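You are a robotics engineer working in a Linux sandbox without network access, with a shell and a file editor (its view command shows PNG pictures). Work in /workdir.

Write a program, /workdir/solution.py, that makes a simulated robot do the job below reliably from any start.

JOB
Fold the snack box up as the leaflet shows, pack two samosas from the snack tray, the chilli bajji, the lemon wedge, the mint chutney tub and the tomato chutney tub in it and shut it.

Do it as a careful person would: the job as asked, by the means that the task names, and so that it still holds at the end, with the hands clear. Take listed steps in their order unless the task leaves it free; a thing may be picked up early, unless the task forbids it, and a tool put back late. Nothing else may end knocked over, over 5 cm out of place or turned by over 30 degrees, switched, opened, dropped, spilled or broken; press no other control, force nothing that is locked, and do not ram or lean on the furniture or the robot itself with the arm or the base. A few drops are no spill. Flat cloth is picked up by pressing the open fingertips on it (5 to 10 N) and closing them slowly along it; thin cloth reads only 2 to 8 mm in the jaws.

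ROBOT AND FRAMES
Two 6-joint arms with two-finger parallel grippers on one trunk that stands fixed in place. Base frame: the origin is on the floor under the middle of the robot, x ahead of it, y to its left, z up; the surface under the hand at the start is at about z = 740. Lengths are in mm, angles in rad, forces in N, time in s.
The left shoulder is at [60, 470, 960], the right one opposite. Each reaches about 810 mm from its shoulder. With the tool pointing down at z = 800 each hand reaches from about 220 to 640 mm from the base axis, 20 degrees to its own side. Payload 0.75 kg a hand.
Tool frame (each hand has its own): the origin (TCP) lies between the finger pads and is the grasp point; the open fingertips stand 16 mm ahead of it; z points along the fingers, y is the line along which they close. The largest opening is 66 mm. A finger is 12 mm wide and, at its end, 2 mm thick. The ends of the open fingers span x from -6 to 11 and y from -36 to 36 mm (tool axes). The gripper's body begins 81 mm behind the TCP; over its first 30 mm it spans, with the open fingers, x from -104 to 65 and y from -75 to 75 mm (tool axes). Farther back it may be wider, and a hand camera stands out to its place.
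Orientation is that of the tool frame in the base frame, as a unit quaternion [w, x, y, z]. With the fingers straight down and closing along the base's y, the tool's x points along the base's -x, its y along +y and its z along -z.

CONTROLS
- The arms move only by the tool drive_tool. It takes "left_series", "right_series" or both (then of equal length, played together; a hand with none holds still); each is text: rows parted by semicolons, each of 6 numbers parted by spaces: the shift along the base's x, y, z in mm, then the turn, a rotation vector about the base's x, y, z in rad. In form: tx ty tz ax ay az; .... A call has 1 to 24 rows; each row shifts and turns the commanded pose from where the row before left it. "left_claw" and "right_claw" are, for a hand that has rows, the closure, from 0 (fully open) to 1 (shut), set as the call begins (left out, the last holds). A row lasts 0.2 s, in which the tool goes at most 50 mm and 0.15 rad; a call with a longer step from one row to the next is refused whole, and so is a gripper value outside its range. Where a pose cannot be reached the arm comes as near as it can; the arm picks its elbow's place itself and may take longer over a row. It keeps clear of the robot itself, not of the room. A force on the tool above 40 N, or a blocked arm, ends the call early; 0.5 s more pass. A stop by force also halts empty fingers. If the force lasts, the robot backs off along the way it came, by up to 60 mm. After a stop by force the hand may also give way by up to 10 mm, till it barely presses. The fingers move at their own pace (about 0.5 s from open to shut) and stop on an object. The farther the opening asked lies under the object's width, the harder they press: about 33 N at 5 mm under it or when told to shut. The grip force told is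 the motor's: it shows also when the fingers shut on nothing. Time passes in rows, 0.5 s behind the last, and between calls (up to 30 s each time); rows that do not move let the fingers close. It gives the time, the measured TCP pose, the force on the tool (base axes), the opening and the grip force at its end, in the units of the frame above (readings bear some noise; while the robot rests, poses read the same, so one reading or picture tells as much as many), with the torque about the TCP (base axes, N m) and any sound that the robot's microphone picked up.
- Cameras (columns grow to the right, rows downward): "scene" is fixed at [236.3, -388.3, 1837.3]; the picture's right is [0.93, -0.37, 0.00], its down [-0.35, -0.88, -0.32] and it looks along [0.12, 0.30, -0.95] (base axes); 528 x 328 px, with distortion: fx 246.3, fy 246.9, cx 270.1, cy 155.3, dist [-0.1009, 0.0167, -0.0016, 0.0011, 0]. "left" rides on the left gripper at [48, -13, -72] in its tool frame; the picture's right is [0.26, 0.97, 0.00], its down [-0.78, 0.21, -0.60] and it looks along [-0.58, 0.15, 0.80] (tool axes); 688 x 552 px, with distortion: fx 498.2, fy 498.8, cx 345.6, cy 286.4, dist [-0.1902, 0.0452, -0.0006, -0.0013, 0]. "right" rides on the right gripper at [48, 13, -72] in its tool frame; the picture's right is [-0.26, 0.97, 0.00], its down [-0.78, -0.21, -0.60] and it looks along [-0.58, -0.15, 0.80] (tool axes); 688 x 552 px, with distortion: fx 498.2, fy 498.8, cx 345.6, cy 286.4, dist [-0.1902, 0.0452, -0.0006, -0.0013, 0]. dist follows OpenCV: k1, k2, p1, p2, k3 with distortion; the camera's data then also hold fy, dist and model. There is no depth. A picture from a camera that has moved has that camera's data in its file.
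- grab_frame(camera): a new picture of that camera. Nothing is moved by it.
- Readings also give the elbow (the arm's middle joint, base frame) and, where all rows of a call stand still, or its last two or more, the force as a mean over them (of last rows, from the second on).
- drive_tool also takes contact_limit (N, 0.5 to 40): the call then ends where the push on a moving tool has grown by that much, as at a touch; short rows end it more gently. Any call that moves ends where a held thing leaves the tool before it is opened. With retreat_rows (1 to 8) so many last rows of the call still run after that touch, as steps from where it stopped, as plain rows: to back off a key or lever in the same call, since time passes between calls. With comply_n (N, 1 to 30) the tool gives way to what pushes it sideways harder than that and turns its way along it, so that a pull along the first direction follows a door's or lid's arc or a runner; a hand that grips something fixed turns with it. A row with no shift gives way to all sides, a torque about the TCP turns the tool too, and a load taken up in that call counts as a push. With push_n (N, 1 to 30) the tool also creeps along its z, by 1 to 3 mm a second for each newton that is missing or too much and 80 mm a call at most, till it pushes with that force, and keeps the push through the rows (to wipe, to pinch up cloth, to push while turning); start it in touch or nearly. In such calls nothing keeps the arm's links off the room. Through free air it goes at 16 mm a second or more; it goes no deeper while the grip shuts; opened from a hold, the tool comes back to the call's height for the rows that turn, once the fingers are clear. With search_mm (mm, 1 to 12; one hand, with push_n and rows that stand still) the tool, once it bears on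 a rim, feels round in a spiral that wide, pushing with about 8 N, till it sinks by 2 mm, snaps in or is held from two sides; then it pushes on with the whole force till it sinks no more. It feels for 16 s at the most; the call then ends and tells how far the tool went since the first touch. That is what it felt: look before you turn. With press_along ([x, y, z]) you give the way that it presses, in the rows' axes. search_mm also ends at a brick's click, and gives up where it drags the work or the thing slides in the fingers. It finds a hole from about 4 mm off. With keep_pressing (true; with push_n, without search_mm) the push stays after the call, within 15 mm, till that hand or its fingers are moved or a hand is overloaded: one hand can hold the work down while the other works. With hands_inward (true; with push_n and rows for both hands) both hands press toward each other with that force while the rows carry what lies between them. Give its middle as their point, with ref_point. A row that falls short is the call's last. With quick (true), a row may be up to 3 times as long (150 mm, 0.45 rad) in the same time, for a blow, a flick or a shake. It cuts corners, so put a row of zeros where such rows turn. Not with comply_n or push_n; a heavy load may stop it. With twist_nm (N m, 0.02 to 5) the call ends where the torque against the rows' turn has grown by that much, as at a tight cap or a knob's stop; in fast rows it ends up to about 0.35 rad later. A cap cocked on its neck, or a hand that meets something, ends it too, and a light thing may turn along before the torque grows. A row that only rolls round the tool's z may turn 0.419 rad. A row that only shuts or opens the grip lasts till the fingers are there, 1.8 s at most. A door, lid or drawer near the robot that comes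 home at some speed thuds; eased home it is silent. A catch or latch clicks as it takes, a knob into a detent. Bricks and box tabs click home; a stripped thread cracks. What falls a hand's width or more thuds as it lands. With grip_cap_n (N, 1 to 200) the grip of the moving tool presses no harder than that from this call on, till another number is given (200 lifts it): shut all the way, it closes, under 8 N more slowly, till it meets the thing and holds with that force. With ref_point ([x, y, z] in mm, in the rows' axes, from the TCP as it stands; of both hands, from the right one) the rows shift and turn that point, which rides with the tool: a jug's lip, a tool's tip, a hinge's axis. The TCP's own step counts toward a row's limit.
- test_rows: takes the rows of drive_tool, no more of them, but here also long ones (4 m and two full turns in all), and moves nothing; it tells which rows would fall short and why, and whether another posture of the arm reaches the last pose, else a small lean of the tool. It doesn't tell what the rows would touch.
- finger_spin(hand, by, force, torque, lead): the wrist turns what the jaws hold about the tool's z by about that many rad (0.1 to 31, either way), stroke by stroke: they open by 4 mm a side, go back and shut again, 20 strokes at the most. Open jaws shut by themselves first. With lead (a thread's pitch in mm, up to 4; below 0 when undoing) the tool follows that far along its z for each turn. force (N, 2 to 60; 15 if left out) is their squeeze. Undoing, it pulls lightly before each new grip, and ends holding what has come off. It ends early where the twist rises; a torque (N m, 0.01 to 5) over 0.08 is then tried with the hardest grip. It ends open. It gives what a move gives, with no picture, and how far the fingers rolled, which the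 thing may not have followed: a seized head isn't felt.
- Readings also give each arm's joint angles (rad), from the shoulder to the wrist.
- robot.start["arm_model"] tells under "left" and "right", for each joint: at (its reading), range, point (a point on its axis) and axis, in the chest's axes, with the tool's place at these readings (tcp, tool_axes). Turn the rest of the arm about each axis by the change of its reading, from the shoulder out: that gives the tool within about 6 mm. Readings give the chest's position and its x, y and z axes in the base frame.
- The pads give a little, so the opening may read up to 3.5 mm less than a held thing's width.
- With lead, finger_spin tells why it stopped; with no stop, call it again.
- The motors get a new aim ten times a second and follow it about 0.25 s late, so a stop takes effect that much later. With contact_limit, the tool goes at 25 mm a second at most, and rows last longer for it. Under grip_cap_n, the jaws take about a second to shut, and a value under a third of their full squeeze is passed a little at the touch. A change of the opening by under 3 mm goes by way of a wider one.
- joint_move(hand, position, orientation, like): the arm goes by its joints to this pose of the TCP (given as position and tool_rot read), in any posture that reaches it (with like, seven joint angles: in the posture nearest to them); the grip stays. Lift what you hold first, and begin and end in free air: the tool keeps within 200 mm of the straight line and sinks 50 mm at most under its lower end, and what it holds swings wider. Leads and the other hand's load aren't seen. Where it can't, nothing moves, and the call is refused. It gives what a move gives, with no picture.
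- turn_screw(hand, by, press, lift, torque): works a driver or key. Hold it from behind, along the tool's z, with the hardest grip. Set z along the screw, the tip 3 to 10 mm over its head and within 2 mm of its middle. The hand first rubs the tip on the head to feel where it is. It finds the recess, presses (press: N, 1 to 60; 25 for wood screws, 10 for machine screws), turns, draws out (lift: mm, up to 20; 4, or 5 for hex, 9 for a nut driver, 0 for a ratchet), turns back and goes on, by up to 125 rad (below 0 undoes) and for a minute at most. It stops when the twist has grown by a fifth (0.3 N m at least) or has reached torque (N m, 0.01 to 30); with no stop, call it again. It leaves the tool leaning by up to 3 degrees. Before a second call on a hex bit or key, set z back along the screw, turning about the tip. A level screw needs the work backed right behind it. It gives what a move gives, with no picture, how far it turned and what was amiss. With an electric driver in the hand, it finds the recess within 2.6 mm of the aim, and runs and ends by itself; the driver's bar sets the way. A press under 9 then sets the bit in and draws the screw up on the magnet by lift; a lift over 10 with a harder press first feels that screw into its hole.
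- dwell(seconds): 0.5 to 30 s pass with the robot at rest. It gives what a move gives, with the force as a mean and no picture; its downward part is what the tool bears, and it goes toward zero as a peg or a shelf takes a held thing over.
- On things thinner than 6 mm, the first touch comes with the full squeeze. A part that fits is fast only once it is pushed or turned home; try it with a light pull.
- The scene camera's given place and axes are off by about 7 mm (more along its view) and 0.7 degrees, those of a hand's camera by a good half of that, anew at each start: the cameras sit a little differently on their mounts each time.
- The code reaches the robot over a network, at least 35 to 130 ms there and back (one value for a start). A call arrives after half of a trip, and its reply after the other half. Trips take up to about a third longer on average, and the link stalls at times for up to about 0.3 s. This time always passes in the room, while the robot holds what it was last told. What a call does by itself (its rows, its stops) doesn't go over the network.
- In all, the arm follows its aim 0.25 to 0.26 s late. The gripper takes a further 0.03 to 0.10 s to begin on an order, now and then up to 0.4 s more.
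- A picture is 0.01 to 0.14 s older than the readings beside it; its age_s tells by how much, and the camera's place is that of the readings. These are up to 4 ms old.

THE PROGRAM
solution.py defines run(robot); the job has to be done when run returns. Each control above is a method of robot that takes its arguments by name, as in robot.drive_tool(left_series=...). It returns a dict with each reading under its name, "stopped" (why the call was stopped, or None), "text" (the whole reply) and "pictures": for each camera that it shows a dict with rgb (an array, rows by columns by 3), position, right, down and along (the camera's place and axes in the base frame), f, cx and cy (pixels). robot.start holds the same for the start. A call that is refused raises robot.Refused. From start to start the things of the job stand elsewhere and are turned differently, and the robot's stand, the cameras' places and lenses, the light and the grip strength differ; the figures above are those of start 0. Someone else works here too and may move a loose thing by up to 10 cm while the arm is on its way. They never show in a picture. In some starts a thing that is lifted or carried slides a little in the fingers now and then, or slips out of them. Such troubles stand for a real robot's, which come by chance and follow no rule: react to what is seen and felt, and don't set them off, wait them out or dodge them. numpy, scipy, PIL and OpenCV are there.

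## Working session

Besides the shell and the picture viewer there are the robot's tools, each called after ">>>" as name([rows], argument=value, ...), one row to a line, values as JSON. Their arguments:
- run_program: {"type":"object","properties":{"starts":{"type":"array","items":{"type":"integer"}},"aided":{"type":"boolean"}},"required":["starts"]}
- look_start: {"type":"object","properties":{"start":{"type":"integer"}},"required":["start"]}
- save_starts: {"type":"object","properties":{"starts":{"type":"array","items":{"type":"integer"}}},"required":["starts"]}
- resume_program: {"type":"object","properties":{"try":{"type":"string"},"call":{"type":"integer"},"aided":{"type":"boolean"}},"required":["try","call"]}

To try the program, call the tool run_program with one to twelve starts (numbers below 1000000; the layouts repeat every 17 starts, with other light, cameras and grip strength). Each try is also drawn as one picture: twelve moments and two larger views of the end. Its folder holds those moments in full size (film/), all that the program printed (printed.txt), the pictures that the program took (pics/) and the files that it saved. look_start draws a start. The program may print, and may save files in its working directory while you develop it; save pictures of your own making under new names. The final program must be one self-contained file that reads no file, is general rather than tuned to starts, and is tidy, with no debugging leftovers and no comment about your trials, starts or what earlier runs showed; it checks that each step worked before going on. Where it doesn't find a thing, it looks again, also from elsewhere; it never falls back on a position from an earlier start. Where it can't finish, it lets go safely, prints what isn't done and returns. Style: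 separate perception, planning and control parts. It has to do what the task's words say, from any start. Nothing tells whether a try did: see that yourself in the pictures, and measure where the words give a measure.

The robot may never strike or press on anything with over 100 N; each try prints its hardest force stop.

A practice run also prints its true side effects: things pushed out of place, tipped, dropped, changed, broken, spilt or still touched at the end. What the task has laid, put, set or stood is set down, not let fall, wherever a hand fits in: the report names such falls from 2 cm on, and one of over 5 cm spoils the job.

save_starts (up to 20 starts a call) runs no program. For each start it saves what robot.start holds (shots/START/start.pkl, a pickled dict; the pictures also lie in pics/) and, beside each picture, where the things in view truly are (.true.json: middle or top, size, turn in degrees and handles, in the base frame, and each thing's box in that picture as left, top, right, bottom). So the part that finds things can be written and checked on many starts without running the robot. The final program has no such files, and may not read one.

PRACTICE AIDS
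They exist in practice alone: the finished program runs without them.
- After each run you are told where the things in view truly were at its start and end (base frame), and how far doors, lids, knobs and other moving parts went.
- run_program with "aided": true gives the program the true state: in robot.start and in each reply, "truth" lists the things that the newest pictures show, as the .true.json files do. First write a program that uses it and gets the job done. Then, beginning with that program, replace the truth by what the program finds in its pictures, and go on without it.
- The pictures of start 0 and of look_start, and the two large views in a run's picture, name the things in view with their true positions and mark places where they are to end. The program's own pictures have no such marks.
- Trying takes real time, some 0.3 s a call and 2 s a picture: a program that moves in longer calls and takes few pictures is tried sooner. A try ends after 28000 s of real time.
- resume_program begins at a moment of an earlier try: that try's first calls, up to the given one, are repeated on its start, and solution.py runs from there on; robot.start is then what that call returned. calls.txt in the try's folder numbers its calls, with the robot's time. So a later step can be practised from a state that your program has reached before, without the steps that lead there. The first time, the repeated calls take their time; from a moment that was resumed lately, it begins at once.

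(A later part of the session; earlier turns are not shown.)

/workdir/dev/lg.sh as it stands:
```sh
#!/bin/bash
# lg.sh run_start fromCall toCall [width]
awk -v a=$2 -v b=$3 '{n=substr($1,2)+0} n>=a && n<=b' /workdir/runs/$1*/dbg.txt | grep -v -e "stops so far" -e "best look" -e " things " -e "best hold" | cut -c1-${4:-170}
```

```bash
cd /workdir; cat src/c_control.py; bash dev/lg.sh 074_start65 440 470 220
```

```text
# ======================================================================================
# Control
# ======================================================================================

STIFFNESS = vec(76, 265, 227, 33, 60, 10.4)          # of the joints, N m per rad
SAG = rad([0, 0.168, 0.205, 0.8, 0.765, 0])         # per N m of the arm's weight
PLAY = rad([0.29, 0.093, 0.4, 0.1, 0.05, 0.2])      # how far a joint trails its aim by friction
PLAY_UNDER_LOAD = rad([0, 0.092, 0, 0, 0, 0])       # and how that grows, per N m
ROW_TIME, MOST_ROWS = 0.2, 24


def joint_loads(hand, q, push):
    """Torques on the joints from the arm's weight, and from exerting push at the fingertips."""
    T, points, axes = arm_chain(hand, q)
    top, elbow, wrist = points[1:4]
    masses = [(0.79, top + (elbow - top) * 0.62, 2), (0.32, elbow + (wrist - elbow) * 0.35, 3),
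              (0.41, elbow + (wrist - elbow) * 0.83, 4), (0.715, wrist + T[:3, 2] * 99, 6)]
    weight = np.zeros(6)
    for mass, centre, joints in masses:
        weight[:joints] -= 9.81e-3 * mass * np.cross(axes, centre - points)[:joints, 2]
    return weight, -(np.cross(apply(T, TIP) - points, push) * axes).sum(1) / 1000


def aim_for(hand, q, push, trend=0.0):
    """The pose that the motors must aim at for the joints to be at q with this push."""
    weight, load = joint_loads(hand, q, push)
    play = PLAY + PLAY_UNDER_LOAD * abs(weight + load)
    return forward(hand, q - SAG * weight - load / STIFFNESS + trend * play)


class Arm:
    """Leads one soft arm along true poses, making up for its joints' sag, friction and errors."""

    def __init__(self, rig, hand):
        self.rig, self.world, self.hand = rig, rig.world, hand
        self.read(rig.robot.start)
        self.start_afresh()

    def start_afresh(self):
        self.goal = self.q.copy()                   # where the joints should be
        self.aim = forward(self.hand, self.q)       # what the motors were last told
        self.push = np.zeros(3)                     # force that the fingertips should exert
        self.trend = np.zeros(6)                    # the way each joint last went
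        self.trust = 0                              # how often the aim has been checked

    def take_up(self, q, push):
        """Give the motors a known aim; tells whether that went through without another stop."""
        self.row(q, push)
        x, y, z, w = Rotation.from_matrix(self.aim[:3, :3]).as_quat()
        try:
            reply = self.rig.robot.joint_move(hand=self.hand, position=self.aim[:3, 3].tolist(),
                                              orientation=[w, x, y, z], like=np.insert(q, 2, 0).tolist())
        except self.rig.robot.Refused:
            self.start_afresh()
            return True
        self.rig.note(reply)
        return not reply["stopped"]

    def read(self, reply):
        hand = self.hand
        w, x, y, z = reply[hand + "_tool_rot"]
        angles = np.delete(np.array(reply[hand + "_joint angles"], float), 2)
        T = frame(Rotation.from_quat([x, y, z, w]).as_matrix(), reply[hand + "_position"])
        q = joints_for(hand, T)
        self.q = angles if q is None or abs(q - angles).max() > 0.2 else q
        self.opening = float(reply[hand + "_gripper_width"])
        self.squeeze = float(reply[hand + "_grip_force"])

    def pose(self):
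        return self.world.tool(self.hand, self.q)

    def target(self):
        return self.world.tool(self.hand, self.goal)

    def tip(self):
        return apply(self.pose(), TIP)

    def lag(self):
        """How far the fingertips are from where they should be."""
        return apply(self.target(), TIP) - self.tip()

    def through(self, stations, speed=200, push=None, claw=None):
        """A move through joint readings; push is a force, or one for each station."""
        pushes = np.broadcast_to(np.zeros(3) if push is None else push, (len(stations), 3))
        states, cost = [np.r_[self.goal, self.push]], [0.0]
        T = forward(self.hand, self.goal)
        for state in np.c_[np.array(stations), pushes]:
            first = states[-1]
            for u in np.linspace(0, 1, int(abs(state - first)[:6].max() / 0.03) + 2)[1:]:
                states.append(first + (state - first) * u)
                change = states[-1] - states[-2]
                before, T = T, forward(self.hand, states[-1][:6])
                shift, turn = step_between(before, T)
                cost.append(cost[-1] + 1e-6 + max(
                    np.linalg.norm(shift) / (speed * ROW_TIME),
                    np.linalg.norm(turn) / min(0.12, 0.03 + speed * 0.0008),
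                    abs(change[:6]).max() / 0.16, np.linalg.norm(change[6:]) / 3.0))
        return Move(self, np.array(states), np.array(cost), claw, speed > 45)

    def along(self, poses, speed=50, push=None, claw=None):
        """A move through true poses in straight lines."""
        stations, pushes = [], []
        wanted = np.broadcast_to(np.zeros(3) if push is None else push, (len(poses), 3))
        before, first = self.target(), self.push
        for T, last in zip(poses, wanted):
            shift, turn = step_between(before, T)
            count = int(max(np.linalg.norm(shift) / 12, np.linalg.norm(turn) / 0.08)) + 1
            for u in np.linspace(0, 1, count + 1)[1:]:
                stations.append(self.world.readings_for(self.hand, blend(before, T, u)))
                pushes.append(first + (last - first) * u)
            before, first = T, last
        if any(q is None for q in stations):
            raise Trouble("a pose is out of the %s arm's reach" % self.hand)
        return self.through(stations, speed, np.array(pushes), claw)

    def row(self, q, push):
        """The row that brings the joints to q with this push."""
        weight, load = joint_loads(self.hand, q, push)
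        before = joint_loads(self.hand, self.goal, self.push)[1]
        play = PLAY + PLAY_UNDER_LOAD * abs(weight + load)
        change = q - self.goal - (load - before) / STIFFNESS
        self.trend = np.clip(self.trend + change / (0.1 * play), -1, 1)
        aim = aim_for(self.hand, q, push, self.trend)
        row = np.concatenate(step_between(self.aim, aim))
        self.aim, self.goal, self.push = aim, q, push
        return " ".join("%.5f" % v for v in row)

    def follow(self, poses, speed=50, push=None, claw=None, **options):
        return self.rig.play(self.along(poses, speed, push, claw), **options)

    def grip(self, opening, **options):
        return self.rig.play(self.through([self.goal], push=self.push, claw=opening), **options)

    def learn(self):
        """In free air, whatever keeps the tool off its goal is an error in the aim on record."""
        gain = max(1 / (1 + self.trust), 0.4)
        shift, turn = step_between(forward(self.hand, self.goal), forward(self.hand, self.q))
        self.aim = frame(rot(gain * turn) @ self.aim[:3, :3], self.aim[:3, 3] + gain * shift)
        self.goal = self.goal + gain * (self.q - self.goal)
        self.trust += 1

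    def settle(self, T, within=1.0, tries=3):
        """Bring the tool to a pose in free air."""
        for _ in range(tries):
            self.learn()
            if np.linalg.norm(self.tip() - apply(T, TIP)) < within:
                break
            self.follow([T], 40)

    def look(self):
        picture = self.rig.robot.grab_frame(camera=self.hand)["pictures"][self.hand]
        q = joints_for(self.hand, given_camera_pose(picture) @ inverse(nominal_mount(self.hand)))
        return View(self.hand, picture, self.q if q is None else q, self.opening)


class Move:
    """Joint goals and pushes of one arm, with the number of rows that each may be reached in."""

    def __init__(self, arm, states, cost, claw, brisk):
        self.arm, self.states, self.cost, self.claw, self.brisk = arm, states, cost, claw, brisk

    def row(self, share):
        state = np.array([np.interp(share * self.cost[-1], self.cost, c) for c in self.states.T])
        return self.arm.row(state[:6], state[6:])

    def rest(self):
        """The states that are left of the move from where the arm stands."""
        return self.states[abs(self.states[:, :6] - self.arm.q).max(1).argmin():]


class Rig:
    """Both arms."""

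    def __init__(self, robot, world):
        self.robot, self.world = robot, world
        self.arms = {hand: Arm(self, hand) for hand in HANDS}
        self.clicks = 0                 # how many have been heard

    def note(self, reply):
        for arm in self.arms.values():
            arm.read(reply)
        self.clicks += sum(line.count("click") for line in reply["text"].split("\n") if "heard" in line)

    def wait(self, seconds):
        self.note(self.robot.dwell(seconds=seconds))

    def recover(self, pushes):
        """After a stop the motors of both arms aim at wherever these then were.  The arms that
        were moving stay where they are, with these pushes; the other one goes on as before."""
        wanted = [(arm, arm.goal, arm.push) for arm in self.arms.values() if arm not in pushes]
        wanted += [(arm, arm.q, push) for arm, push in pushes.items()]
        for seconds in (0.5, 1, 2, 3, 4, 4):
            if all(arm.take_up(q, push) for arm, q, push in wanted):
                return
            self.wait(seconds)
        for arm in self.arms.values():
            arm.start_afresh()

    def play(self, *moves, slips=3, **options):
        """Play moves together; brisk ones begin and end softly.

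        They go on after so many stops for something that slips out of the jaws.
        """
        count = int(np.ceil(max(move.cost[-1] for move in moves)))
        marks = np.arange(1.0, count + 1)
        if count > 1 and any(move.brisk for move in moves):
            marks = np.r_[0.35, marks[:-1], count - vec(0.45, 0.15, 0)]
        for move in moves:
            if move.claw is not None:
                options[move.arm.hand + "_claw"] = float(np.clip(1 - move.claw / OPEN, 0, 1))
        for chunk in np.array_split(marks / count, -(-len(marks) // MOST_ROWS)):
            series = {move.arm.hand + "_series": ";".join(move.row(share) for share in chunk)
                      for move in moves}
            reply = self.robot.drive_tool(**series, **options)
            self.note(reply)
            if reply["stopped"] or "short by" in reply["text"]:
                rests = {move: move.rest() for move in moves}
                goes_on = "left the tool" in reply["text"] and slips > 0
                self.recover({move.arm: rest[0, 6:] * goes_on for move, rest in rests.items()})
                if goes_on:
                    return self.play(*(move.arm.through(rest[:, :6], 45, rest[:, 6:], move.claw)
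                                       for move, rest in rests.items()), slips=slips - 1, **options)
                raise Trouble("an arm was held up (%s)" % (reply["stopped"] or "out of reach"))
[442] carried r [-56. -36.  83.] lag [-0.   0.6  0.2] ex [-1.  0.  1.] w 45.2 sq 7
[444] down r [-56. -35.  11.] lag [-0.1 -0.  -0.8] ex [-2.  1. -1.] w 45.3 sq 6
[449] look r 55/59 at 387 12 88 err -2.9 3.3 0.3 b=39 | 
[449] ==== STEP 16 pack a tomato chutney tub wall 1814 cpu 34
[449] best move the tomato chutney tub room 7 cost 0.00
[452] best move the tomato chutney tub room 7 cost 0.36
[452] TROUBLE row 11 steps farther than a row can; nothing moved
[464] look l 109/116 at 388 13 88 err -2.3 2.5 0.7  | 
[464] look r 107/118 at 388 13 88 err -2.3 2.5 0.7  | 
[464] best move the tomato chutney tub room 7 cost 0.00
[466] best move the tomato chutney tub room 7 cost 0.05
[466] best carry the tomato chutney tub room 12 cost 3.33
```

```bash
cd /workdir; sed -n 1,450p src/g_job.py
```

```text
# ======================================================================================
# The job
# ======================================================================================

# Hand poses for calibration, from the blank's floor: ahead, aside, height; heading, lean, roll.
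CALIBRATION = [(-90, 170, 960, 20, 0, 0), (-40, 130, 850, 50, 20, 40), (-20, 130, 835, 60, 35, -50),
               (-110, 200, 850, -10, 10, -30)]
# Places on the table that are looked over, one after another, for a thing that is missing.
LOOKOUTS = [vec(x, side * y, TABLE_Z) for x, y in
            [(460, 430), (640, 380), (320, 440), (520, 580), (700, 520), (540, 200), (300, 220), (420, 30)]
            for side in (1, -1)]
TRIES = 4
GRIP_ON_FOOD = 8.0              # N
EASY_REACH = 660.0              # from a shoulder; what lies farther is first brought nearer
LOCKED = ("front", "top", "inner", "side+", "side-", "front ear+", "front ear-")      # by the tabs
DOUBLED = 12.3                  # the jaws read less than this on the finished front wall


def trace(*words):
    pass


def in_degrees(**angles):
    return {name: rad(angle) for name, angle in angles.items()}


def front_states(*rows):
    return [in_degrees(front=front, top=top, inner=inner) for front, top, inner in rows]


class Worker:
    """Getting about, looking and holding: what all steps of the job are made of."""

    def __init__(self, robot):
        self.robot = robot
        self.world = World(robot.start["pictures"]["scene"])
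        self.rig = Rig(robot, self.world)
        self.arms = self.rig.arms
        self.left, self.right = self.arms["left"], self.arms["right"]
        self.plan = PackPlanner(self.rig)
        self.states = [{}]              # how the creases being worked on may stand after a mishap
        self.leads = []                 # where to look first for a thing that is missing
        self.searches = 0

    # ---- getting about ---------------------------------------------------------------

    def travel(self, arm, T, opening=None):
        stations = self.plan.route(arm, T, arm.opening if opening is None else opening)
        self.rig.play(arm.through(stations, claw=opening))
        arm.learn()

    def park(self, *arms):
        for arm in arms:
            T = frame(leaning(0.0), (320, -400 * SIDE[arm.hand], 1000))
            if np.linalg.norm(arm.target()[:3, 3] - T[:3, 3]) > 30:
                self.travel(arm, T)

    def let_go(self, arm, opening=None, distance=40):
        """Ease off, open the jaws if asked, and draw back along the fingers."""
        T = arm.target()
        arm.follow([T])
        if opening is not None:
            arm.grip(opening)
        arm.follow([drawn_back(T, distance)], 90)
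        self.world.jostle()

    # ---- looking at the box ----------------------------------------------------------

    def overlook(self):
        return View("scene", self.robot.grab_frame(camera="scene")["pictures"]["scene"])

    def view_of(self, arm, point, height):
        """A picture of a point of the box, from the hand's own side."""
        point = apply(self.world.box(), point)
        self.travel(arm, self.plan.view(arm.hand, point, SIDE[arm.hand] * np.pi / 2, height), OPEN)
        return arm.look()

    def inspect(self, arm, point, states=({},), height=240):
        if not self.world.see_box(self.view_of(arm, point, height), states=states):
            raise Trouble("the box does not look as expected")

    def inspect_both_ends(self, states=({},)):
        views = []
        for arm, x in ((self.left, 40), (self.right, -110)):
            views.append(self.view_of(arm, vec(x, 0, 10), 290))
            self.park(arm)
        if not self.world.see_box(*views, states=states):
            raise Trouble("the box does not look as expected")

    def find_box_again(self):
        """Find the box anew, wherever it has gone, and see how its creases stand."""
        world, scene = self.world, self.overlook()
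        place = find_box(world, scene, yaw_of(world.box()) + rad(np.arange(-45, 46, 3)))
        shift, turn = step_between(world.box(), place)
        if np.linalg.norm(shift) > 16 or abs(turn[2]) > rad(5):
            world.put_box(place, [8, 8, 0.04])
        world.loosen("box", [4, 4, 0.02])
        self.inspect_both_ends(self.states)
        self.states = [{}]

    # ---- looking for things ----------------------------------------------------------

    def hand_for(self, point):
        return self.left if point[1] > self.world.box()[1, 3] - 60 else self.right

    def note_things(self, view, whole=0.75):
        """Bring the list of things up to date from a picture; gives those that it shows."""
        plan, to_camera = self.plan, inverse(self.world.camera(view))
        glimpsed = [thing for thing in find_things(self.world, view) if plan.on_free_table(thing.place())]
        found = [thing for thing in glimpsed if thing.whole >= whole]
        old = [thing for thing in plan.things if all(thing.distance(new) > 28 for new in found)]
        old.sort(key=lambda thing: bool(view.lens.shows(apply(to_camera, thing.cloud())).all())
                 and not plan.in_box(thing))
        plan.things = [thing for name, number in NUMBER.items()
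                       for thing in [t for t in found + old if t.name == name][:number]]
        self.leads += [thing.place() for thing in glimpsed if self.is_missing(thing.name)
                       and all(thing.distance(known) > 28 for known in plan.things)]
        trace("things", view, glimpsed)
        return found

    def is_missing(self, name):
        return sum(thing.name == name for thing in self.plan.things) < NUMBER[name]

    def look_over(self, point, height=320):
        arm = self.hand_for(point)
        self.park(self.arms[OTHER[arm.hand]])
        self.travel(arm, self.plan.view(arm.hand, point, bearing_of(arm.hand, point), height), OPEN)
        view = arm.look()
        self.note_things(view)
        return view

    def look_for_missing(self):
        """Follow up the leads and look the table over, each time from a little elsewhere."""
        aside = rot_z(2.4 * self.searches) @ (55 * EX) * (self.searches > 0)
        lookouts = [point + aside for point in LOOKOUTS]
        for _ in range(len(LOOKOUTS) + 8):
            if not any(map(self.is_missing, NUMBER)) or not lookouts:
                break
            with suppress(Trouble):
                self.look_over(self.leads.pop() if self.leads else lookouts.pop(0))
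        self.leads = []
        if any(map(self.is_missing, NUMBER)):
            self.searches += 1
            raise Trouble("the %s cannot be seen" % next(filter(self.is_missing, NUMBER)))

    # ---- holding and moving the box --------------------------------------------------

    def press_on(self, arm, T, force):
        self.travel(arm, shifted(T, 25 * EZ), 0)
        arm.follow([T, T], 60, push=[np.zeros(3), force])
        trace("hold", arm)

    def hold(self, arm, spots, avoid, force=-20 * EZ, height=CARD):
        """Press shut fingers on one of some spots of the card, off the other hand's way."""
        self.press_on(arm, self.plan.press(arm.hand, spots, avoid, height=height), force)

    def expect_card(self, arm, what):
        trace("pinch", arm)
        if not 0.8 < arm.opening < 4.5:
            raise Trouble("the %s is not between the jaws" % what)

    def take_card(self, arm, T, what="side wall", distance=45):
        self.travel(arm, drawn_back(T, distance), 27)
        arm.follow([T], 70)
        arm.grip(0)
        self.expect_card(arm, what)

    def drag_blank(self, places):
        """Slide the flat blank through some places under two fingertips."""
        ways = {self.arms[hand]: way for hand, way in self.plan.drag_ways(places).items()}
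        for arm, way in ways.items():
            self.press_on(arm, way[0], -6 * EZ)
        self.rig.play(*(arm.along(way, 45, -6 * EZ + 2.5 * unit(step_between(way[0], way[-1])[0]))
                        for arm, way in ways.items()))
        for arm in ways:
            trace("dragged", arm)
            self.let_go(arm)
        self.park(*ways)
        self.world.put_box(places[len(ways[self.left]) - 2], [8, 8, 0.04])
        self.find_box_again()

    def slide_blank(self, place):
        self.drag_blank([blend(self.world.box(), place, u) for u in (0.25, 0.5, 0.75, 1)])

    def slide_box(self, place):
        """Take the box to a place by its near wall."""
        move = place @ inverse(self.world.box())
        first, T = self.plan.wall_pinch("right", (-60, -40, -20, 0), 22, move=move)
        self.take_card(self.right, first)
        self.right.follow([shifted(T, 4 * EZ), shifted(move @ T, 4 * EZ), move @ T], 45)
        self.let_go(self.right, 26, 45)
        self.park(self.right)
        self.world.put_box(place, [6, 6, 0.04])
        self.inspect_both_ends()

    def clear_tubs(self, needed, margin):
        """Set the tubs aside that stand on or near some points of the table."""
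        for name in (MINT, TOMATO):
            self.look_for_missing()
            tub = next(thing for thing in self.plan.things if thing.name == name)
            if closest(needed[:, :2], tub.cloud()[:, :2]) < margin:
                self.move_thing(tub, list(self.plan.places_aside(tub, needed)))
                self.park(self.left, self.right)

    def make_room(self, choose, bring):
        """Get the box to a place that suits the next step, after taking the tubs out of its way."""
        for _ in range(5):
            place, needed = choose()
            staying = np.allclose(place, self.world.box())
            self.clear_tubs(needed, 3 if staying else 8)
            if staying:
                return
            trace("bring", place[:2, 3], np.degrees(yaw_of(place)))
            bring(place)

    # ---- moving things ---------------------------------------------------------------

    def home_in(self, arm, thing, places):
        """Look at a thing from close above until the grasp is sure; gives it and where it leads."""
        grasp, foot = self.plan.choose_grasp(arm.hand, thing, places)
        for _ in range(4):
            self.travel(arm, grasp.eyeing(), OPEN)
            alike = [t for t in self.note_things(arm.look(), 0.55) if t.name == thing.name
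                     and t.distance(thing) < 130 and not self.plan.in_box(t)]
            if not alike:
                self.plan.things = [t for t in self.plan.things if t is not thing]
                self.leads.append(thing.place())
                raise Trouble("the %s is not where it was" % thing.name)
            thing = min(alike, key=thing.distance)
            grasp, foot = self.plan.choose_grasp(arm.hand, thing, places, grasp.pose)
            shift, turn = step_between(arm.target(), grasp.eyeing())
            if np.linalg.norm(shift) < 20 and np.linalg.norm(turn) < 0.3:
                break
        return grasp, foot

    def set_down(self, arm, T, opening):
        arm.follow([shifted(T, 12 * EZ)], 80, slips=0)
        arm.follow([T], 25, -1.5 * EZ, slips=0)
        trace("down", arm)
        arm.grip(opening, grip_cap_n=200)
        self.let_go(arm, distance=60)

    def move_thing(self, thing, places):
        """Pick a thing up and set it down at one of some places."""
        arm = self.hand_for(thing.place())
        self.park(self.arms[OTHER[arm.hand]])
        grasp, foot = self.home_in(arm, thing, places)
        thing, move = grasp.thing, grasp.move_to(foot)
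        path = self.plan.carry_path(arm.hand, grasp, foot)
        above = drawn_back(grasp.pose, 42)
        self.travel(arm, above, grasp.opening)
        arm.settle(above)
        arm.follow([drawn_back(grasp.pose, 8)], 50)
        arm.follow([grasp.pose], 25, -2.0 * EZ * (thing.kind.low == 0))
        arm.grip(0, grip_cap_n=GRIP_ON_FOOD)
        held, sunk = arm.opening, (arm.pose() - grasp.pose)[2, 3] * EZ
        trace("gripped", arm)
        if abs(held - thing.kind.width) > 11:
            arm.grip(grasp.opening, grip_cap_n=200)
            raise Trouble("the %s is not between the jaws" % thing.name)
        self.plan.things.remove(thing)
        try:
            arm.follow([grasp.pose, shifted(grasp.pose, 15 * EZ)], 40, slips=0)
            arm.follow(path, 130, slips=0)
            trace("carried", arm)
            if arm.opening < 0.6 * held:
                raise Trouble("the %s slipped out" % thing.name)
            self.set_down(arm, shifted(move @ grasp.pose, sunk), min(OPEN, held + 12))
        except Trouble:
            self.leads += [thing.place(), arm.tip() * [1, 1, 0] + TABLE_Z * EZ]
            if arm.opening > 0.6 * held and arm.squeeze > 2:
                arm.follow([shifted(arm.target(), 30 * EZ), path[0]], 60)
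                self.set_down(arm, grasp.pose, grasp.opening)
            arm.grip(grasp.opening, grip_cap_n=200)
            raise
        self.plan.things.append(Thing(thing.name, move @ thing.pose))
        if self.plan.within_walls(foot):
            self.look_in(arm)
        else:
            self.look_over(foot[:3, 3], 240)

    def look_in(self, arm):
        middle = self.world.box()[:3, 3]
        self.travel(arm, self.plan.view(arm.hand, middle, bearing_of(arm.hand, middle), 260), OPEN)
        view = arm.look()
        self.world.see_box(view)
        self.note_things(view)

    # ---- ways of folding -------------------------------------------------------------

    def push_over(self, arm, bite, start, kept):
        """Push a side wall far over, let the crease set, and come away."""
        self.states = [{bite.name: angle} for angle in rad([15, 40, 62, 85])]
        poses, forces = self.plan.push_stroke(bite, start, SIDE_PUSH, kept)
        arm.follow(poses[:1], 60, forces[0], OPEN)
        arm.follow(poses, 30, forces)
        trace("pushed", arm)
        self.rig.wait(12)
        poses, forces = self.plan.push_stroke(bite, SIDE_PUSH, rad(55), rad(70))
        arm.follow(poses, 40, np.array(forces) * np.linspace(1, 0, len(forces))[:, None])
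        arm.follow([shifted(arm.target(), 60 * EZ)], 80)
        self.world.assume(bite.name, rad(85), rad(6))

    def twist(self, arm, bite, deepest, seconds):
        """Pinch a small flap and turn it well past where it is to stay."""
        name, kept = bite.name, kept_angle(deepest)
        poses = self.plan.twist_stroke(bite, self.world.angle(name), deepest)
        self.states = [{name: angle} for angle in (0, kept / 2, kept)]
        self.take_card(arm, poses[0], name.strip("+-"), 35)
        arm.follow(poses, 120)
        self.expect_card(arm, name.strip("+-"))
        self.rig.wait(seconds)
        arm.follow(self.plan.twist_stroke(bite, deepest, kept), 120)
        self.let_go(arm, 24, 35)
        self.world.assume(name, kept, rad(5))
        self.states = [{}]

    def squeeze(self, arm, name):
        """Press a wing nearly flat on the lid, so that it stays turned in a little more than upright."""
        plan = self.plan
        flip = plan.either_way_round(arm.hand, partial(plan.squeeze_stroke, name), "squeeze a wing")
        before, beside, astride, wedged, over, level = plan.squeeze_stroke(name, flip)
        self.travel(arm, before, 56)
        arm.follow([beside, astride], 50)
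        arm.follow([wedged], 50, claw=36)
        arm.follow([over], 40, 2.5 * unit(step_between(wedged, over)[0]))
        trace("over", arm, "snap")
        arm.grip(13)
        arm.follow([level], 40, claw=18)
        trace("level", arm, "snap")
        arm.grip(8.5)
        self.rig.wait(8)
        trace("squeezed", arm, "snap")
        arm.follow([arm.target()], claw=OPEN)
        arm.follow([drawn_back(arm.target(), 50)], 90)
        self.world.jostle()
        self.states = [{name: rad(99)}, {name: rad(77)}]

    def get_under(self, arm, bite, rows, helper, pinches, lift, force):
        """Put a fingertip under the blank's end while the other hand lifts the box by its wall."""
        self.travel(arm, self.plan.before_edge(bite, rows, 20, 35), OPEN)
        self.world.see_box(arm.look())
        arm.follow([self.plan.before_edge(bite, rows, 16, 2)])
        arm.learn()
        self.take_card(helper, pinches[0])
        helper.follow([shifted(pinches[0], lift * EZ)], 50)
        arm.follow([self.plan.before_edge(bite, rows, 0, 1)], 40)
        trace("under", arm)
        helper.follow([shifted(pinches[0], 3 * EZ), pinches[1], pinches[1]], 50, [0 * force, 0.2 * force, force])
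        trace("hold", helper)
        for _ in range(2):
            if helper.lag()[2] > 4:                     # the wall has slid in the jaws
                helper.follow([helper.pose()], push=force)
                trace("hold again", helper)

    def lift_by_edge(self, arm, bite, rows, back_rows, seconds):
        poses, forces = self.plan.edge_stroke(bite, rows)
        arm.follow(poses[1:], 40, forces[1:])
        trace("lifted", arm)
        self.rig.wait(seconds)
        poses, forces = self.plan.edge_stroke(bite, back_rows)
        arm.follow(poses, 50, forces)


class Job(Worker):
    """The steps, in the leaflet's order.  Each does what is still to do of it, and checks it."""

    def steps(self):
        return [("find the blank", self.calibrate),
                ("find the things to pack", self.survey),
                ("fold the near side up", self.first_side),
                ("fold both sides up", self.sides),
                ("turn the front ears in", self.front_ears),
                ("fold the front wall up and over", self.front_wall),
                ("turn the inner wall down", self.inner_wall),
                ("press the inner wall's tabs home", self.tabs),
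                ("turn the back ears in", self.back_ears),
                ("fold the back wall up", self.back_wall),
                ("fold the lid's wings and flap in", self.wings_and_flap),
                *(("pack a " + slot[0], partial(self.pack, index)) for index, slot in enumerate(SLOTS_IN_BOX)),
                ("shut the lid", self.shut)]

    def stands(self, name, degrees):
        return self.world.angle(name) > rad(degrees)

    def require(self, name, degrees):
        if not self.stands(name, degrees):
            raise Trouble("the %s stands at only %.0f degrees" % (name, np.degrees(self.world.angle(name))))

    # ---- first look round ------------------------------------------------------------

    def fly(self, poses):
        """Take both hands, well above everything, to their poses."""
        self.rig.play(*(arm.through([self.world.readings_for(hand, poses[hand])], claw=OPEN)
                        for hand, arm in self.arms.items()))
        for arm in self.arms.values():
            arm.learn()

    def calibrate(self):
        """Find the blank, and from it and the fingers' outlines the errors of arms and cameras."""
        world, views = self.world, []
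        world.forget()
        aside = {hand: frame(leaning(0.0), (300, -400 * SIDE[hand], 1060)) for hand in HANDS}
        self.fly(aside)
        scenes = [self.overlook(), View("scene", self.robot.start["pictures"]["scene"])]
        place = find_box(world, scenes[0], rad(np.arange(0, 360, 3)))
        world.put_box(place, [8, 8, 0.04])
        world.see_box(scenes[0])
        self.plan.leaflet = find_leaflet(world, scenes)
        x, y = np.clip(place[:2, 3], (390, -60), (450, 60))
        for dx, dy, z, *angles in CALIBRATION:
            heading, lean, roll = rad(angles)
            self.fly({hand: frame(leaning(s * heading, lean, s * roll), (x + dx, y - s * dy, z))
                      for hand, s in SIDE.items()})
            views += [arm.look() for arm in self.arms.values()]
        self.fly(aside)
        for hand in HANDS:
            if world.see_fingers([view for view in views if view.camera == hand]) < 0.8:
                raise Trouble("the fingers cannot be made out")
        if sum(not world.see_box(view) for view in views) > 2:
            raise Trouble("the blank cannot be made out")

    def survey(self):
        plan = self.plan
        for arm in self.arms.values():
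            self.note_things(arm.look())
        self.look_for_missing()
        food = [thing for thing in plan.things if thing.kind is not TUB]
        middle = np.mean([thing.place() for thing in food], 0)
        plan.tray = find_tray(self.world, [self.look_over(middle + shift, 340) for shift in (-40 * EY, 40 * EY)], food)
        trace("tray", plan.tray[:2, 3], np.degrees(yaw_of(plan.tray)), plan.leaflet[:2, 3])
        self.park(self.left, self.right)

    # ---- the sides -------------------------------------------------------------------

    def turn_blank(self):
        """Bring a blank round whose front does not point to the left."""
        plan = self.plan
        for _ in range(20):
            if abs(plan.askew()) < rad(28):
                return
            way = plan.turning_way()
            self.clear_tubs(np.vstack([apply(place, plan.footprint()) for place in way]), 8)
            trace("bring", way[:5][-1][:2, 3], np.degrees(yaw_of(way[:5][-1])))
            self.drag_blank(way[:5])
        raise Trouble("the blank does not come round")

    def first_side(self):
```

```bash
cd /workdir; sed -n 450,880p src/g_job.py
```

```text
    def first_side(self):
        """With nothing to grip on the flat blank, crease its far side by lifting the near edge,
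        so that this edge stays off the table; then scoop it up and bend the near wall in the jaws."""
        plan, world, holder, arm, bite = self.plan, self.world, self.left, self.right, FORK_BITE
        if self.stands(NEAR, 12):
            return
        self.turn_blank()
        self.make_room(plan.blank_place, self.slide_blank)
        self.states = [{NEAR: rad(a), FAR: rad(b)} for a, b in ((0, 0), (0, 15), (35, 15))]
        self.press_on(holder, plan.prise_hold(), -24 * EZ)
        self.travel(arm, shifted(plan.prising(0, 9), 25 * EZ), OPEN)
        world.see_box(arm.look())
        arm.follow([shifted(plan.prising(0, 7), 8 * EZ), plan.prising(0, 5)], 25, [np.zeros(3), -1.5 * EZ])
        self.rig.play(arm.along([plan.prising(0, -1)], 20, plan.box_way(0, -9, -2)),
                      holder.along([holder.target()], push=plan.box_way(0, 3, -24)))
        poses, forces = plan.prise_stroke(0, PRISE_ANGLE)
        arm.follow(poses, 30, forces)
        trace("prised", arm)
        self.rig.wait(2)
        poses, forces = plan.prise_stroke(PRISE_ANGLE, rad(5))
        arm.follow(poses, 60, np.array(forces) * np.linspace(1, 0.6, len(forces))[:, None])
        self.rig.play(arm.along([plan.prising(rad(5), 12)], 30), holder.along([holder.target()], push=-24 * EZ))
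        poses, forces = plan.scoop_stroke()
        arm.follow([shifted(poses[0], 12 * EZ)], 60)
        arm.learn()
        trace("edge", arm, "snap")
        arm.follow(poses[:2], 30, forces[:2])
        arm.follow(poses[2:], 60, forces[2:])
        for opening in (OPEN, 40, bite.opening - 1):
            poses, forces = plan.fork_stroke(max(opening, bite.opening))
            arm.follow(poses[:1], 50, forces[0], opening)
        trace("forked", arm, "snap")
        self.let_go(holder, distance=50)
        self.park(holder)
        arm.follow(poses[1:], 60, forces[1:])
        trace("bent", arm)
        world.put_box(plan.after_fork(), [4, 4, 0.03])
        world.assume(FAR, rad(15), rad(2))
        self.inspect(holder, vec(30, 0, 0), [{NEAR: rad(69)}, {NEAR: 0}])
        self.require(NEAR, 50)
        way = plan.push_stroke(bite, rad(70), SIDE_PUSH, 0)[0][::3]
        self.hold(holder, [(60, -30), (75, -50)], hands_cloud(way, OPEN))
        self.push_over(arm, bite, rad(70), rad(35))
        self.let_go(holder)
        self.park(holder)
        for ear in ("front ear+", "back ear+"):
            world.assume(ear, rad(-3), rad(3))
        self.inspect(arm, vec(0, 40, 10), self.states)
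        self.park(arm)

    def sides(self):
        plan = self.plan
        for name in (NEAR, FAR):
            angle = self.world.angle(name)
            if self.stands(name, 75):
                continue
            hand, bite = plan.choose_push(name, SIDE_PUSH)
            arm, holder = self.arms[hand], self.arms[OTHER[hand]]
            away = -np.sign(bite.along * PANELS[name].axis[0])
            way = plan.push_stroke(bite, angle, SIDE_PUSH, angle)[0][::3]
            self.hold(holder, [(away * 30, 0), (away * 45, 0), (away * 65, 0)], hands_cloud(way, OPEN))
            self.inspect(arm, PANELS[name].pivot * [1, 0.7, 1])
            angle = self.world.angle(name)
            outside = plan.push_stroke(bite, angle, SIDE_PUSH, angle, 7)[0][0]
            self.travel(arm, shifted(outside, 35 * EZ), OPEN)
            arm.follow([outside], 50)
            self.push_over(arm, bite, angle, angle)
            self.let_go(holder)
            self.park(holder)
            self.inspect(arm, PANELS[name].pivot * [1, 0.5, 1], self.states)
            self.park(arm)
            self.require(name, 75)

    # ---- ears ------------------------------------------------------------------------

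    def ears(self, end, arm, holder, spots, height):
        names, deepest = [end + " ear+", end + " ear-"], TWIST
        point = PANELS[end].pivot * 1.1 + 20 * EZ
        for name in names:
            if not self.stands(name, 68):
                bite = self.plan.choose_twist(arm.hand, name, deepest)
                way = hands_cloud(self.plan.twist_stroke(bite, 0, deepest), 24)
                self.hold(holder, spots, way, -16 * EZ, height)
                self.inspect(arm, point)
                self.twist(arm, bite, deepest, 7)
                self.let_go(holder)
                self.park(holder, arm)
        self.inspect(arm, point)
        self.park(arm)
        for name in names:
            self.require(name, 68)

    def front_ears(self):
        self.make_room(self.plan.front_ears_place, self.slide_box)
        self.ears("front", self.left, self.right, [(-40, 0), (-65, 0), (-60, 45), (-60, -45)], CARD)

    def back_ears(self):
        self.make_room(self.plan.back_place, self.slide_box)
        self.ears("back", self.right, self.left, [(91, 0), (91, 40), (91, -40)], WALL + CARD)

    # ---- the double front wall -------------------------------------------------------

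    def rolled(self):
        """How far the inner wall has come round from lying flat."""
        return sum(self.world.angle(name) for name in lineage("inner"))

    def front_wall(self):
        plan, arm, helper = self.plan, self.left, self.right
        if self.rolled() > rad(90):
            return
        self.make_room(plan.front_wall_place, self.slide_box)
        bite = plan.choose_edge("left", "inner", ROLL)
        way = plan.edge_stroke(bite, ROLL)[0]
        self.inspect(arm, vec(130, 0, 0))
        self.park(arm)
        self.states = front_states((0, 0, 0), (20, 1, 1), (50, 10, 3), (50, 56, 14))
        pinches = plan.wall_pinch("right", (-40, -55, -68), 20, hands_cloud(way[::2], OPEN))
        self.get_under(arm, bite, ROLL, helper, pinches, 24, plan.box_way(3, 0, -22))
        self.lift_by_edge(arm, bite, ROLL, UNROLL, 5)
        arm.follow([shifted(arm.target(), 40 * EZ)], 80)
        self.let_go(helper, 26, 45)
        self.park(helper)
        self.inspect(arm, vec(110, 0, 20), self.states)
        self.park(arm)
        if self.rolled() < rad(90):
            raise Trouble("the front wall has not gone over")

    def hold_for_front(self, rows):
        """Hold the floor down; gives the way round in which the left hand works on the front."""
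        plan = self.plan
        flip = plan.either_way_round("left", lambda f: [plan.astride(f, *row[:4]) for row in rows],
                                     "reach the front wall")
        way = [plan.astride(flip, *row[:4]) for row in rows] + [plan.on_front_wall(f, 50) for f in (1, -1)]
        self.hold(self.right, [(-60, 0), (-75, 0)], hands_cloud(way, 52), -22 * EZ)
        self.inspect(self.left, vec(90, 0, 20), height=200)
        return flip

    def pinch_and_ease(self, arm):
        """Pinch the double wall, which brings the tabs over their slots, and ease off to let them drop."""
        height = arm.target()[2, 3]

        def here():
            return shifted(arm.pose(), (height - arm.pose()[2, 3]) * EZ)

        for _ in range(4):
            for opening in (25, 20, 15, 11, 7, 3, 0):
                arm.follow([here()], push=self.plan.box_way(5 * (arm.opening > 17), 0, -3))
                arm.grip(opening, grip_cap_n=200)
                trace("doubled", arm)
                if self.latched() or (arm.opening < DOUBLED and opening < 11):
                    break
            if arm.opening < 6:
                raise Trouble("the inner wall is not between the jaws")
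            pose, width = here(), arm.opening
            for opening, cap in ((0, 20), (0, 13), (0, 8), (0, 4), (width - 1, 200), (width + 2.2, 200)):
                if self.latched() or width > DOUBLED + 2:
                    break
                arm.follow([pose], 30, -12 * EZ, opening, grip_cap_n=cap)
                self.rig.wait(1.5)
                trace("eased", arm)
            arm.follow([pose], 30, -3 * EZ, width + 6, grip_cap_n=200)
            if self.latched():
                break
        arm.follow([arm.target()], claw=max(30, arm.opening))
        arm.follow([shifted(arm.target(), 75 * EZ)], 80)
        upright = dict.fromkeys(LOCKED, rad(90))
        self.inspect(arm, vec(90, 0, 20), [upright] + ([] if self.latched() else self.states), 200)
        self.require("front", 80)
        self.let_go(self.right)
        self.park(self.right, arm)

    def latched(self):
        return self.rig.clicks >= 2

    def inner_wall(self):
        plan, arm = self.plan, self.left
        self.states = front_states((50, 56, 14), (53, 55, 35), (53, 55, 60), (90, 79, 100))
        if self.stands("front", 80):
            return
        self.rig.clicks = 0
        rows = CATCH if self.rolled() > rad(136) else TURN_DOWN
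        flip = self.hold_for_front(rows)
        first = plan.astride(flip, *rows[0][:4])
        self.travel(arm, shifted(first, 32 * EZ), rows[0][2])
        arm.settle(shifted(first, 16 * EZ))
        for stroke in (rows, rows[-3:], rows[-3:]):     # ears that prop the wall up spring back when eased
            for x, z, opening, tilt, along, down in stroke:
                arm.follow([plan.astride(flip, x, z, opening, tilt)], 40, plan.box_way(along, 0, down), opening)
                trace("turn", arm, "snap")
                if arm.lag()[2] < -24:
                    raise Trouble("the jaws have not got astride the front wall")
            if arm.lag()[2] > -10:
                break
            arm.follow([shifted(arm.pose(), 8 * EZ)], 30, claw=arm.opening + 6)
        self.pinch_and_ease(arm)

    def tabs(self):
        plan, arm = self.plan, self.left
        across = plan.either_way_round("left", lambda f: [plan.on_front_wall(f, 50)], "press on the front wall")
        for _ in range(3):
            self.inner_wall()
            self.travel(arm, plan.on_front_wall(across, 68), 0)
            arm.settle(plan.on_front_wall(across, 68))
            arm.follow([plan.on_front_wall(across, 51)] * 2, 30, [-3 * EZ, -27 * EZ])
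            self.rig.wait(6)
            trace("latch", arm, "snap")
            self.let_go(arm)
            if self.latched():
                break
            flip = self.hold_for_front(TURN_DOWN)
            self.travel(arm, plan.astride(flip, 77, 70, 32), 32)
            arm.follow([plan.astride(flip, 77, 15, 32)], 60)
            self.pinch_and_ease(arm)
        self.park(arm)
        if not self.latched():
            raise Trouble("the tabs have not clicked home")
        self.world.locked = set(LOCKED)
        for name in LOCKED:
            self.world.assume(name, rad(90), rad(1))

    # ---- the back and the lid --------------------------------------------------------

    def lift_back_wall(self):
        plan, arm, helper = self.plan, self.right, self.left
        bite = plan.choose_edge("right", "flap", RAISE)
        avoid = np.vstack([hands_cloud(plan.edge_stroke(bite, RAISE)[0], OPEN), plan.lid_cloud(93, 13)])
        self.get_under(arm, bite, RAISE, helper, plan.wall_pinch("left", (-25, -40, -10), 20, avoid), 35, -15 * EZ)
        self.lift_by_edge(arm, bite, RAISE, LOWER, 7)
        arm.follow([shifted(arm.target(), plan.box_way(-25, 0, 45))], 80)
        self.let_go(helper, 26, 45)

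    def pull_back_wall(self):
        """For a lid whose own crease has given way instead of the back wall's."""
        plan, arm, helper = self.plan, self.right, self.left
        bite = plan.choose_pull("right")
        poses, forces = plan.pull_stroke(bite, self.world.angle("back"), PULL_ANGLE)
        avoid = np.vstack([hands_cloud(poses[::2], 28), plan.lid_cloud(95, np.degrees(self.world.angle("lid")) + 5)])
        self.hold(helper, [(-20, 0), (0, 0), (30, 0)], avoid, -26 * EZ)
        self.take_card(arm, poses[0], "flap")
        arm.follow(poses, 70, forces)
        trace("pulled", arm, "snap")
        self.expect_card(arm, "flap")
        self.rig.wait(7)
        arm.follow(plan.pull_stroke(bite, PULL_ANGLE, rad(35))[0], 90)
        self.let_go(arm, 27, 45)
        self.let_go(helper, distance=60)

    def back_wall(self):
        arm = self.right
        if self.stands("back", 25):
            return
        self.inspect(arm, vec(-290, 0, 0))
        self.park(arm)
        self.states = [in_degrees(back=a, lid=b) for a, b in ((0, 1), (7, 15), (20, 1), (27, 15), (39, 4))]
        if self.closed_by(17):
            self.pull_back_wall()
        else:
            self.lift_back_wall()
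        self.park(self.left)
        self.inspect(arm, vec(-200, 0, 70), self.states, 260)
        self.park(arm)
        self.require("back", 25)

    def inspect_lid(self, arm):
        """Look at the open lid, which comes to rest higher or lower after each touch."""
        kept = max(self.world.angle("lid") - rad(3), 0)
        states = [dict(state, back=rad(back), lid=rad(lid) + kept) for state in self.states
                  for back, lid in ((38, 3), (32, 1), (26, -1))]
        self.inspect(arm, vec(-225, 0, 95), states, 230)
        self.states = [{}]

    def wings_and_flap(self):
        plan, arm, helper = self.plan, self.right, self.left
        self.hold(helper, [(-20, 0), (0, 0)], plan.lid_cloud(60, 10), -26 * EZ)
        self.inspect_lid(arm)
        for name in ("wing+", "wing-"):
            if not self.stands(name, 60):
                self.twist(arm, plan.choose_twist("right", name, WING_TWIST), WING_TWIST, 3)
                self.inspect_lid(arm)
            for enough in (93, 91, 90):
                if not self.stands(name, enough):
                    self.squeeze(arm, name)
                    self.inspect_lid(arm)
            self.require(name, 90)
        if not self.stands("flap", 35):
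            self.twist(arm, plan.choose_twist("right", "flap", rad(98)), rad(98), 2)
        self.let_go(helper, distance=60)
        self.park(helper)
        self.inspect(arm, vec(-220, 0, 90), height=260)
        self.park(arm)
        self.require("flap", 35)

    def pack(self, index):
        name, *slot = SLOTS_IN_BOX[index]
        due = [row[0] for row in SLOTS_IN_BOX[:index + 1]].count(name)
        for _ in range(4):
            self.look_for_missing()
            loose = [t for t in self.plan.things if t.name == name and not self.plan.in_box(t)]
            if NUMBER[name] - len(loose) >= due:
                return
            thing = min(loose, key=lambda t: t.place()[0])
            hand = self.hand_for(thing.place()).hand
            far_out = np.linalg.norm((thing.place() - shoulder(hand))[:2]) > EASY_REACH
            self.move_thing(thing, list(self.plan.places_nearer(hand, thing) if far_out else self.plan.slots(*slot)))
        raise Trouble("the %s does not lie in the box" % name)

    def swing_lid(self, flip):
        """Bring the lid over until its flap hangs before the front wall, and keep it there."""
        plan, arm, helper = self.plan, self.right, self.left
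        poses, forces = plan.swing_stroke(flip, SWING)
        avoid = np.vstack([hands_cloud(poses, OPEN)] + [plan.lid_cloud(91, lid) for lid in (20, 30, 42)])
        pinch = plan.wall_pinch("left", (40, 43, 37, 46, 34), 30, avoid)[0]
        self.take_card(helper, pinch)
        helper.follow([pinch], push=-14 * EZ)
        self.travel(arm, plan.behind_lid(flip, *SWING[0][:4], 25), OPEN)
        arm.follow(poses, 70, forces)
        trace("swung", arm, "snap")
        self.let_go(helper, 22, 60)
        poses, forces = plan.swing_stroke(flip, SWING_ON)
        arm.follow(poses, 70, forces)
        arm.follow([plan.nested(flip, 66)], 20, -4 * EZ, NEST)
        trace("nested", arm, "snap")
        self.world.assume("back", rad(90), rad(2))
        self.world.assume("lid", rad(66), rad(3))
        self.world.loosen("box", [3, 3, 0.015])
        self.inspect(helper, vec(70, 0, 70), [{}, in_degrees(lid=42)], 220)
        self.require("lid", 55)

    def tuck_flap(self, flip, way, rows):
        """Bend the flap in behind the front wall while the lid comes down on it."""
        plan, arm, helper = self.plan, self.right, self.left
        self.travel(helper, plan.before_flap(way, rows[0][0], min(rows[0][1], 80), rows[0][2], 25), 0)
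        for lid, flap, down, force, weight in rows:
            self.rig.play(helper.along([plan.before_flap(way, lid, flap, down)], 40,
                                       plan.box_way(-force, 0, -0.3 * force)),
                          arm.along([plan.nested(flip, lid)], push=plan.box_way(1.2 * force, 0, -weight)))
            trace("tuck", helper, "snap")
            trace("nest", arm)
        self.rig.play(helper.along([drawn_back(helper.target(), 40)], 40), arm.along([arm.target()], push=-4 * EZ))
        helper.follow([plan.on_lid(way, 100, 105), plan.on_lid(way, 70, 98)], 80)

    def press_lid(self, way):
        for height in (74, 63, 52):
            self.left.follow([self.plan.on_lid(way, 70, height)], 40, -4 * EZ)
            trace("pressed", self.left)
            if self.left.lag()[2] < -7:
                raise Trouble("the lid does not go down")
        self.rig.wait(15)

    def shut(self):
        plan, world, arm, helper = self.plan, self.world, self.right, self.left
        self.park(arm, helper)
        self.inspect(helper, vec(-40, 0, 30), height=280)
        self.park(helper)
        flap = world.angle("flap")
        ajar = [dict(in_degrees(back=a, lid=b), flap=flap) for a, b in ((36, 3), (45, 20), (52, 35), (55, 50))]
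        self.states = ajar + [in_degrees(back=87, lid=81, flap=87)]
        flip = plan.either_way_round("right", lambda f: plan.swing_stroke(f, SWING + SWING_ON)[0], "swing the lid")
        way = plan.either_way_round("left", lambda f: [plan.before_flap(f, *row[:3]) for row in TUCK],
                                    "tuck the flap in")
        if self.closed_by(171):
            self.travel(helper, plan.on_lid(way, 70, 110), 0)
        elif self.closed_by(160):
            self.travel(arm, drawn_back(plan.nested(flip, 78), 30), NEST)
            arm.follow([plan.nested(flip, 78)], 25)
            self.tuck_flap(flip, way, TUCK[-3:])
        else:
            self.swing_lid(flip)
            self.tuck_flap(flip, way, TUCK)
        self.press_lid(way)
        self.states = self.states + [in_degrees(back=87, lid=93, flap=87)]
        self.let_go(arm)
        self.let_go(helper)
        for name in ("back", "lid", "flap", "wing+", "wing-"):
            world.assume(name, rad(90), rad(2))
        self.park(arm)
        self.inspect(helper, vec(40, 0, 45), self.states)
        self.park(helper)
        if not self.closed_by(171):
            raise Trouble("the lid is not down")

    def closed_by(self, degrees):
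        """Whether the lid has come round so far from lying flat; 180 is shut."""
        return self.world.angle("back") + self.world.angle("lid") > rad(degrees)

    # ---- mishaps ---------------------------------------------------------------------

    def stand_clear(self):
        """Ease off, let go of the card and take both hands away."""
        for arm in self.arms.values():
            with suppress(Trouble, self.robot.Refused):
                if arm.target()[2, 3] < TABLE_Z + 230:
                    self.let_go(arm, min(OPEN, arm.opening + 20) if arm.opening > 0.6 else None, 55)
        for arm in self.arms.values():
            with suppress(Trouble, self.robot.Refused):
                self.park(arm)

    def attempt(self, step):
        """Do a step, looking again after each mishap; gives what went wrong if it stays undone."""
        trouble = None
        for _ in range(TRIES):
            try:
                if trouble is not None and step != self.calibrate:
                    self.find_box_again()
                step()
                self.states = [{}]
                return None
            except (Trouble, self.robot.Refused, ValueError, cv2.error) as error:
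                trouble = error
                trace("TROUBLE", str(error))
                self.stand_clear()
        return trouble


def run(robot):
    job = Job(robot)
    steps = job.steps()
    for index, (_, step) in enumerate(steps):
        trouble = job.attempt(step)
        if trouble is not None:
            print("Not done: %s. Stopped because %s." % ("; ".join(w for w, _ in steps[index:]), trouble))
            return
    job.stand_clear()
    print("The box is folded, packed and shut.")
```

```bash
cd /workdir; grep -n "def blend" -A8 src/a_geometry.py; grep -n "def step_between" -A6 src/a_geometry.py; echo ---56; bash dev/lg.sh 074_start56 95 150 200; echo; bash dev/lg.sh 074_start56 280 320 200
```

```text
112:def blend(A, B, u):
113-    shift, turn = step_between(A, B)
114-    return frame(rot(turn * u) @ A[:3, :3], A[:3, 3] + shift * u)
115-
116-
117-# ---- arms ----------------------------------------------------------------------------
118-
119-UPPER_ARM = vec(60, 0, 300)
120-FOREARM = 300.0
107:def step_between(A, B):
108-    """Shift and rotation vector, in base axes, that take pose A to pose B."""
109-    return B[:3, 3] - A[:3, 3], rotvec(B[:3, :3] @ A[:3, :3].T)
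110-
111-
112-def blend(A, B, u):
113-    shift, turn = step_between(A, B)
---56
[99] look l 180/192 at 426 20 90 err -0.3 -0.6 -0.3  | 
[99] look r 152/157 at 426 20 90 err -0.3 -0.6 -0.3  | 
[99] best make room for the work room 9 cost 0.00
[101] hold l [  29. -114.    5.] lag [-1.   0.2 -0.7] ex [  1.   1. -24.] w 0.1 sq 23
[103] look r 61/63 at 426 21 90 err 0.6 -0.7 -0.4  | 
[106] prised r [ -1.  71. 125.] lag [-0.3 -0.3  2.8] ex [-5. -5.  3.] w 65.9 sq 0
[110] edge r [-45. 121.  25.] lag [ 0.3 -0.4 -0.1] ex [ 1. -1. -0.] w 65.9 sq 0
[115] forked r [-45.  90.  84.] lag [-0.2 -0.4 -0.8] ex [ 1. -1.  0.] w 12.2 sq 0
[119] bent r [-44. 149.  12.] lag [-1.1  4.9 -2.7] ex [-0.  1. -5.] w 12.4 sq 8
[120]    ! stopped in row 1 (right hand): the held thing left the tool; the commanded pose is now the measured one
[125] look l 103/106 at 382 20 88 err 1.9 0.6 -0.1 side+=-15 side-=14 | Rside=70
[125] TROUBLE the side+ stands at only -15 degrees
[140] look l 181/184 at 390 18 88 err 2.3 1.6 -0.7 side+=39 side-=17 | Lwing=1
[140] look r 108/113 at 390 18 88 err 2.3 1.6 -0.7  | 
[140] ==== STEP 3 fold both sides up wall 533 cpu 14
[140] best push a side up room 20 cost 0.00
[142] hold r [-31.   2.   5.] lag [ 0.9 -1.7 -1.1] ex [  2.  -1. -20.] w 0.0 sq 26
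[144] look l 78/80 at 391 18 88 err 1.3 1.4 -0.7  | Rside=40 Lside=16
[148] pushed l [46. 36. 28.] lag [-1.4 -2.3 -5.1] ex [-2. -4. -9.] w 66.1 sq 0

[284] ==== STEP 7 press the inner wall's tabs home wall 1168 cpu 22
[284] best press on the front wall room 40 cost 0.00
[290] latch l [90.  0. 51.] lag [-0.9 -0.3  0.2] ex [  1.   1. -26.] w 0.0 sq 24
[293] ==== STEP 8 turn the back ears in wall 1206 cpu 23
[293] best make room for the work room 9 cost 0.00
[293] best turn the back ear room 25 cost 0.00
[295] hold l [94.  0. 53.] lag [-2.7 -0.1 -0.5] ex [ -2.  -1. -16.] w 0.0 sq 24
[297] look r 39/102 at 389 21 88 err 0.6 0.3 -0.4 f=90 side+=90 side-=90 | top=91 inner=88 Lfear=90 tilt 2
[297] TROUBLE the box does not look as expected
[311] look l 158/184 at 389 22 87 err 1.0 1.2 -0.6 side+=87 side-=87 | 
[311] look r 116/124 at 389 22 87 err 1.0 1.2 -0.6  | 
[311] best make room for the work room 9 cost 0.00
[311] best turn the back ear room 25 cost 0.00
[313] hold l [94.  1. 51.] lag [-3.4 -1.3  1.4] ex [ -2.  -1. -16.] w 0.2 sq 24
[315] look r 85/102 at 389 23 87 err 1.0 0.7 -0.6  | tilt 1
[319] pinch r [-126.  102.   31.] lag [ 0.  -0.4  0.7] ex [-1.  1.  2.] w 1.9 sq 33
```

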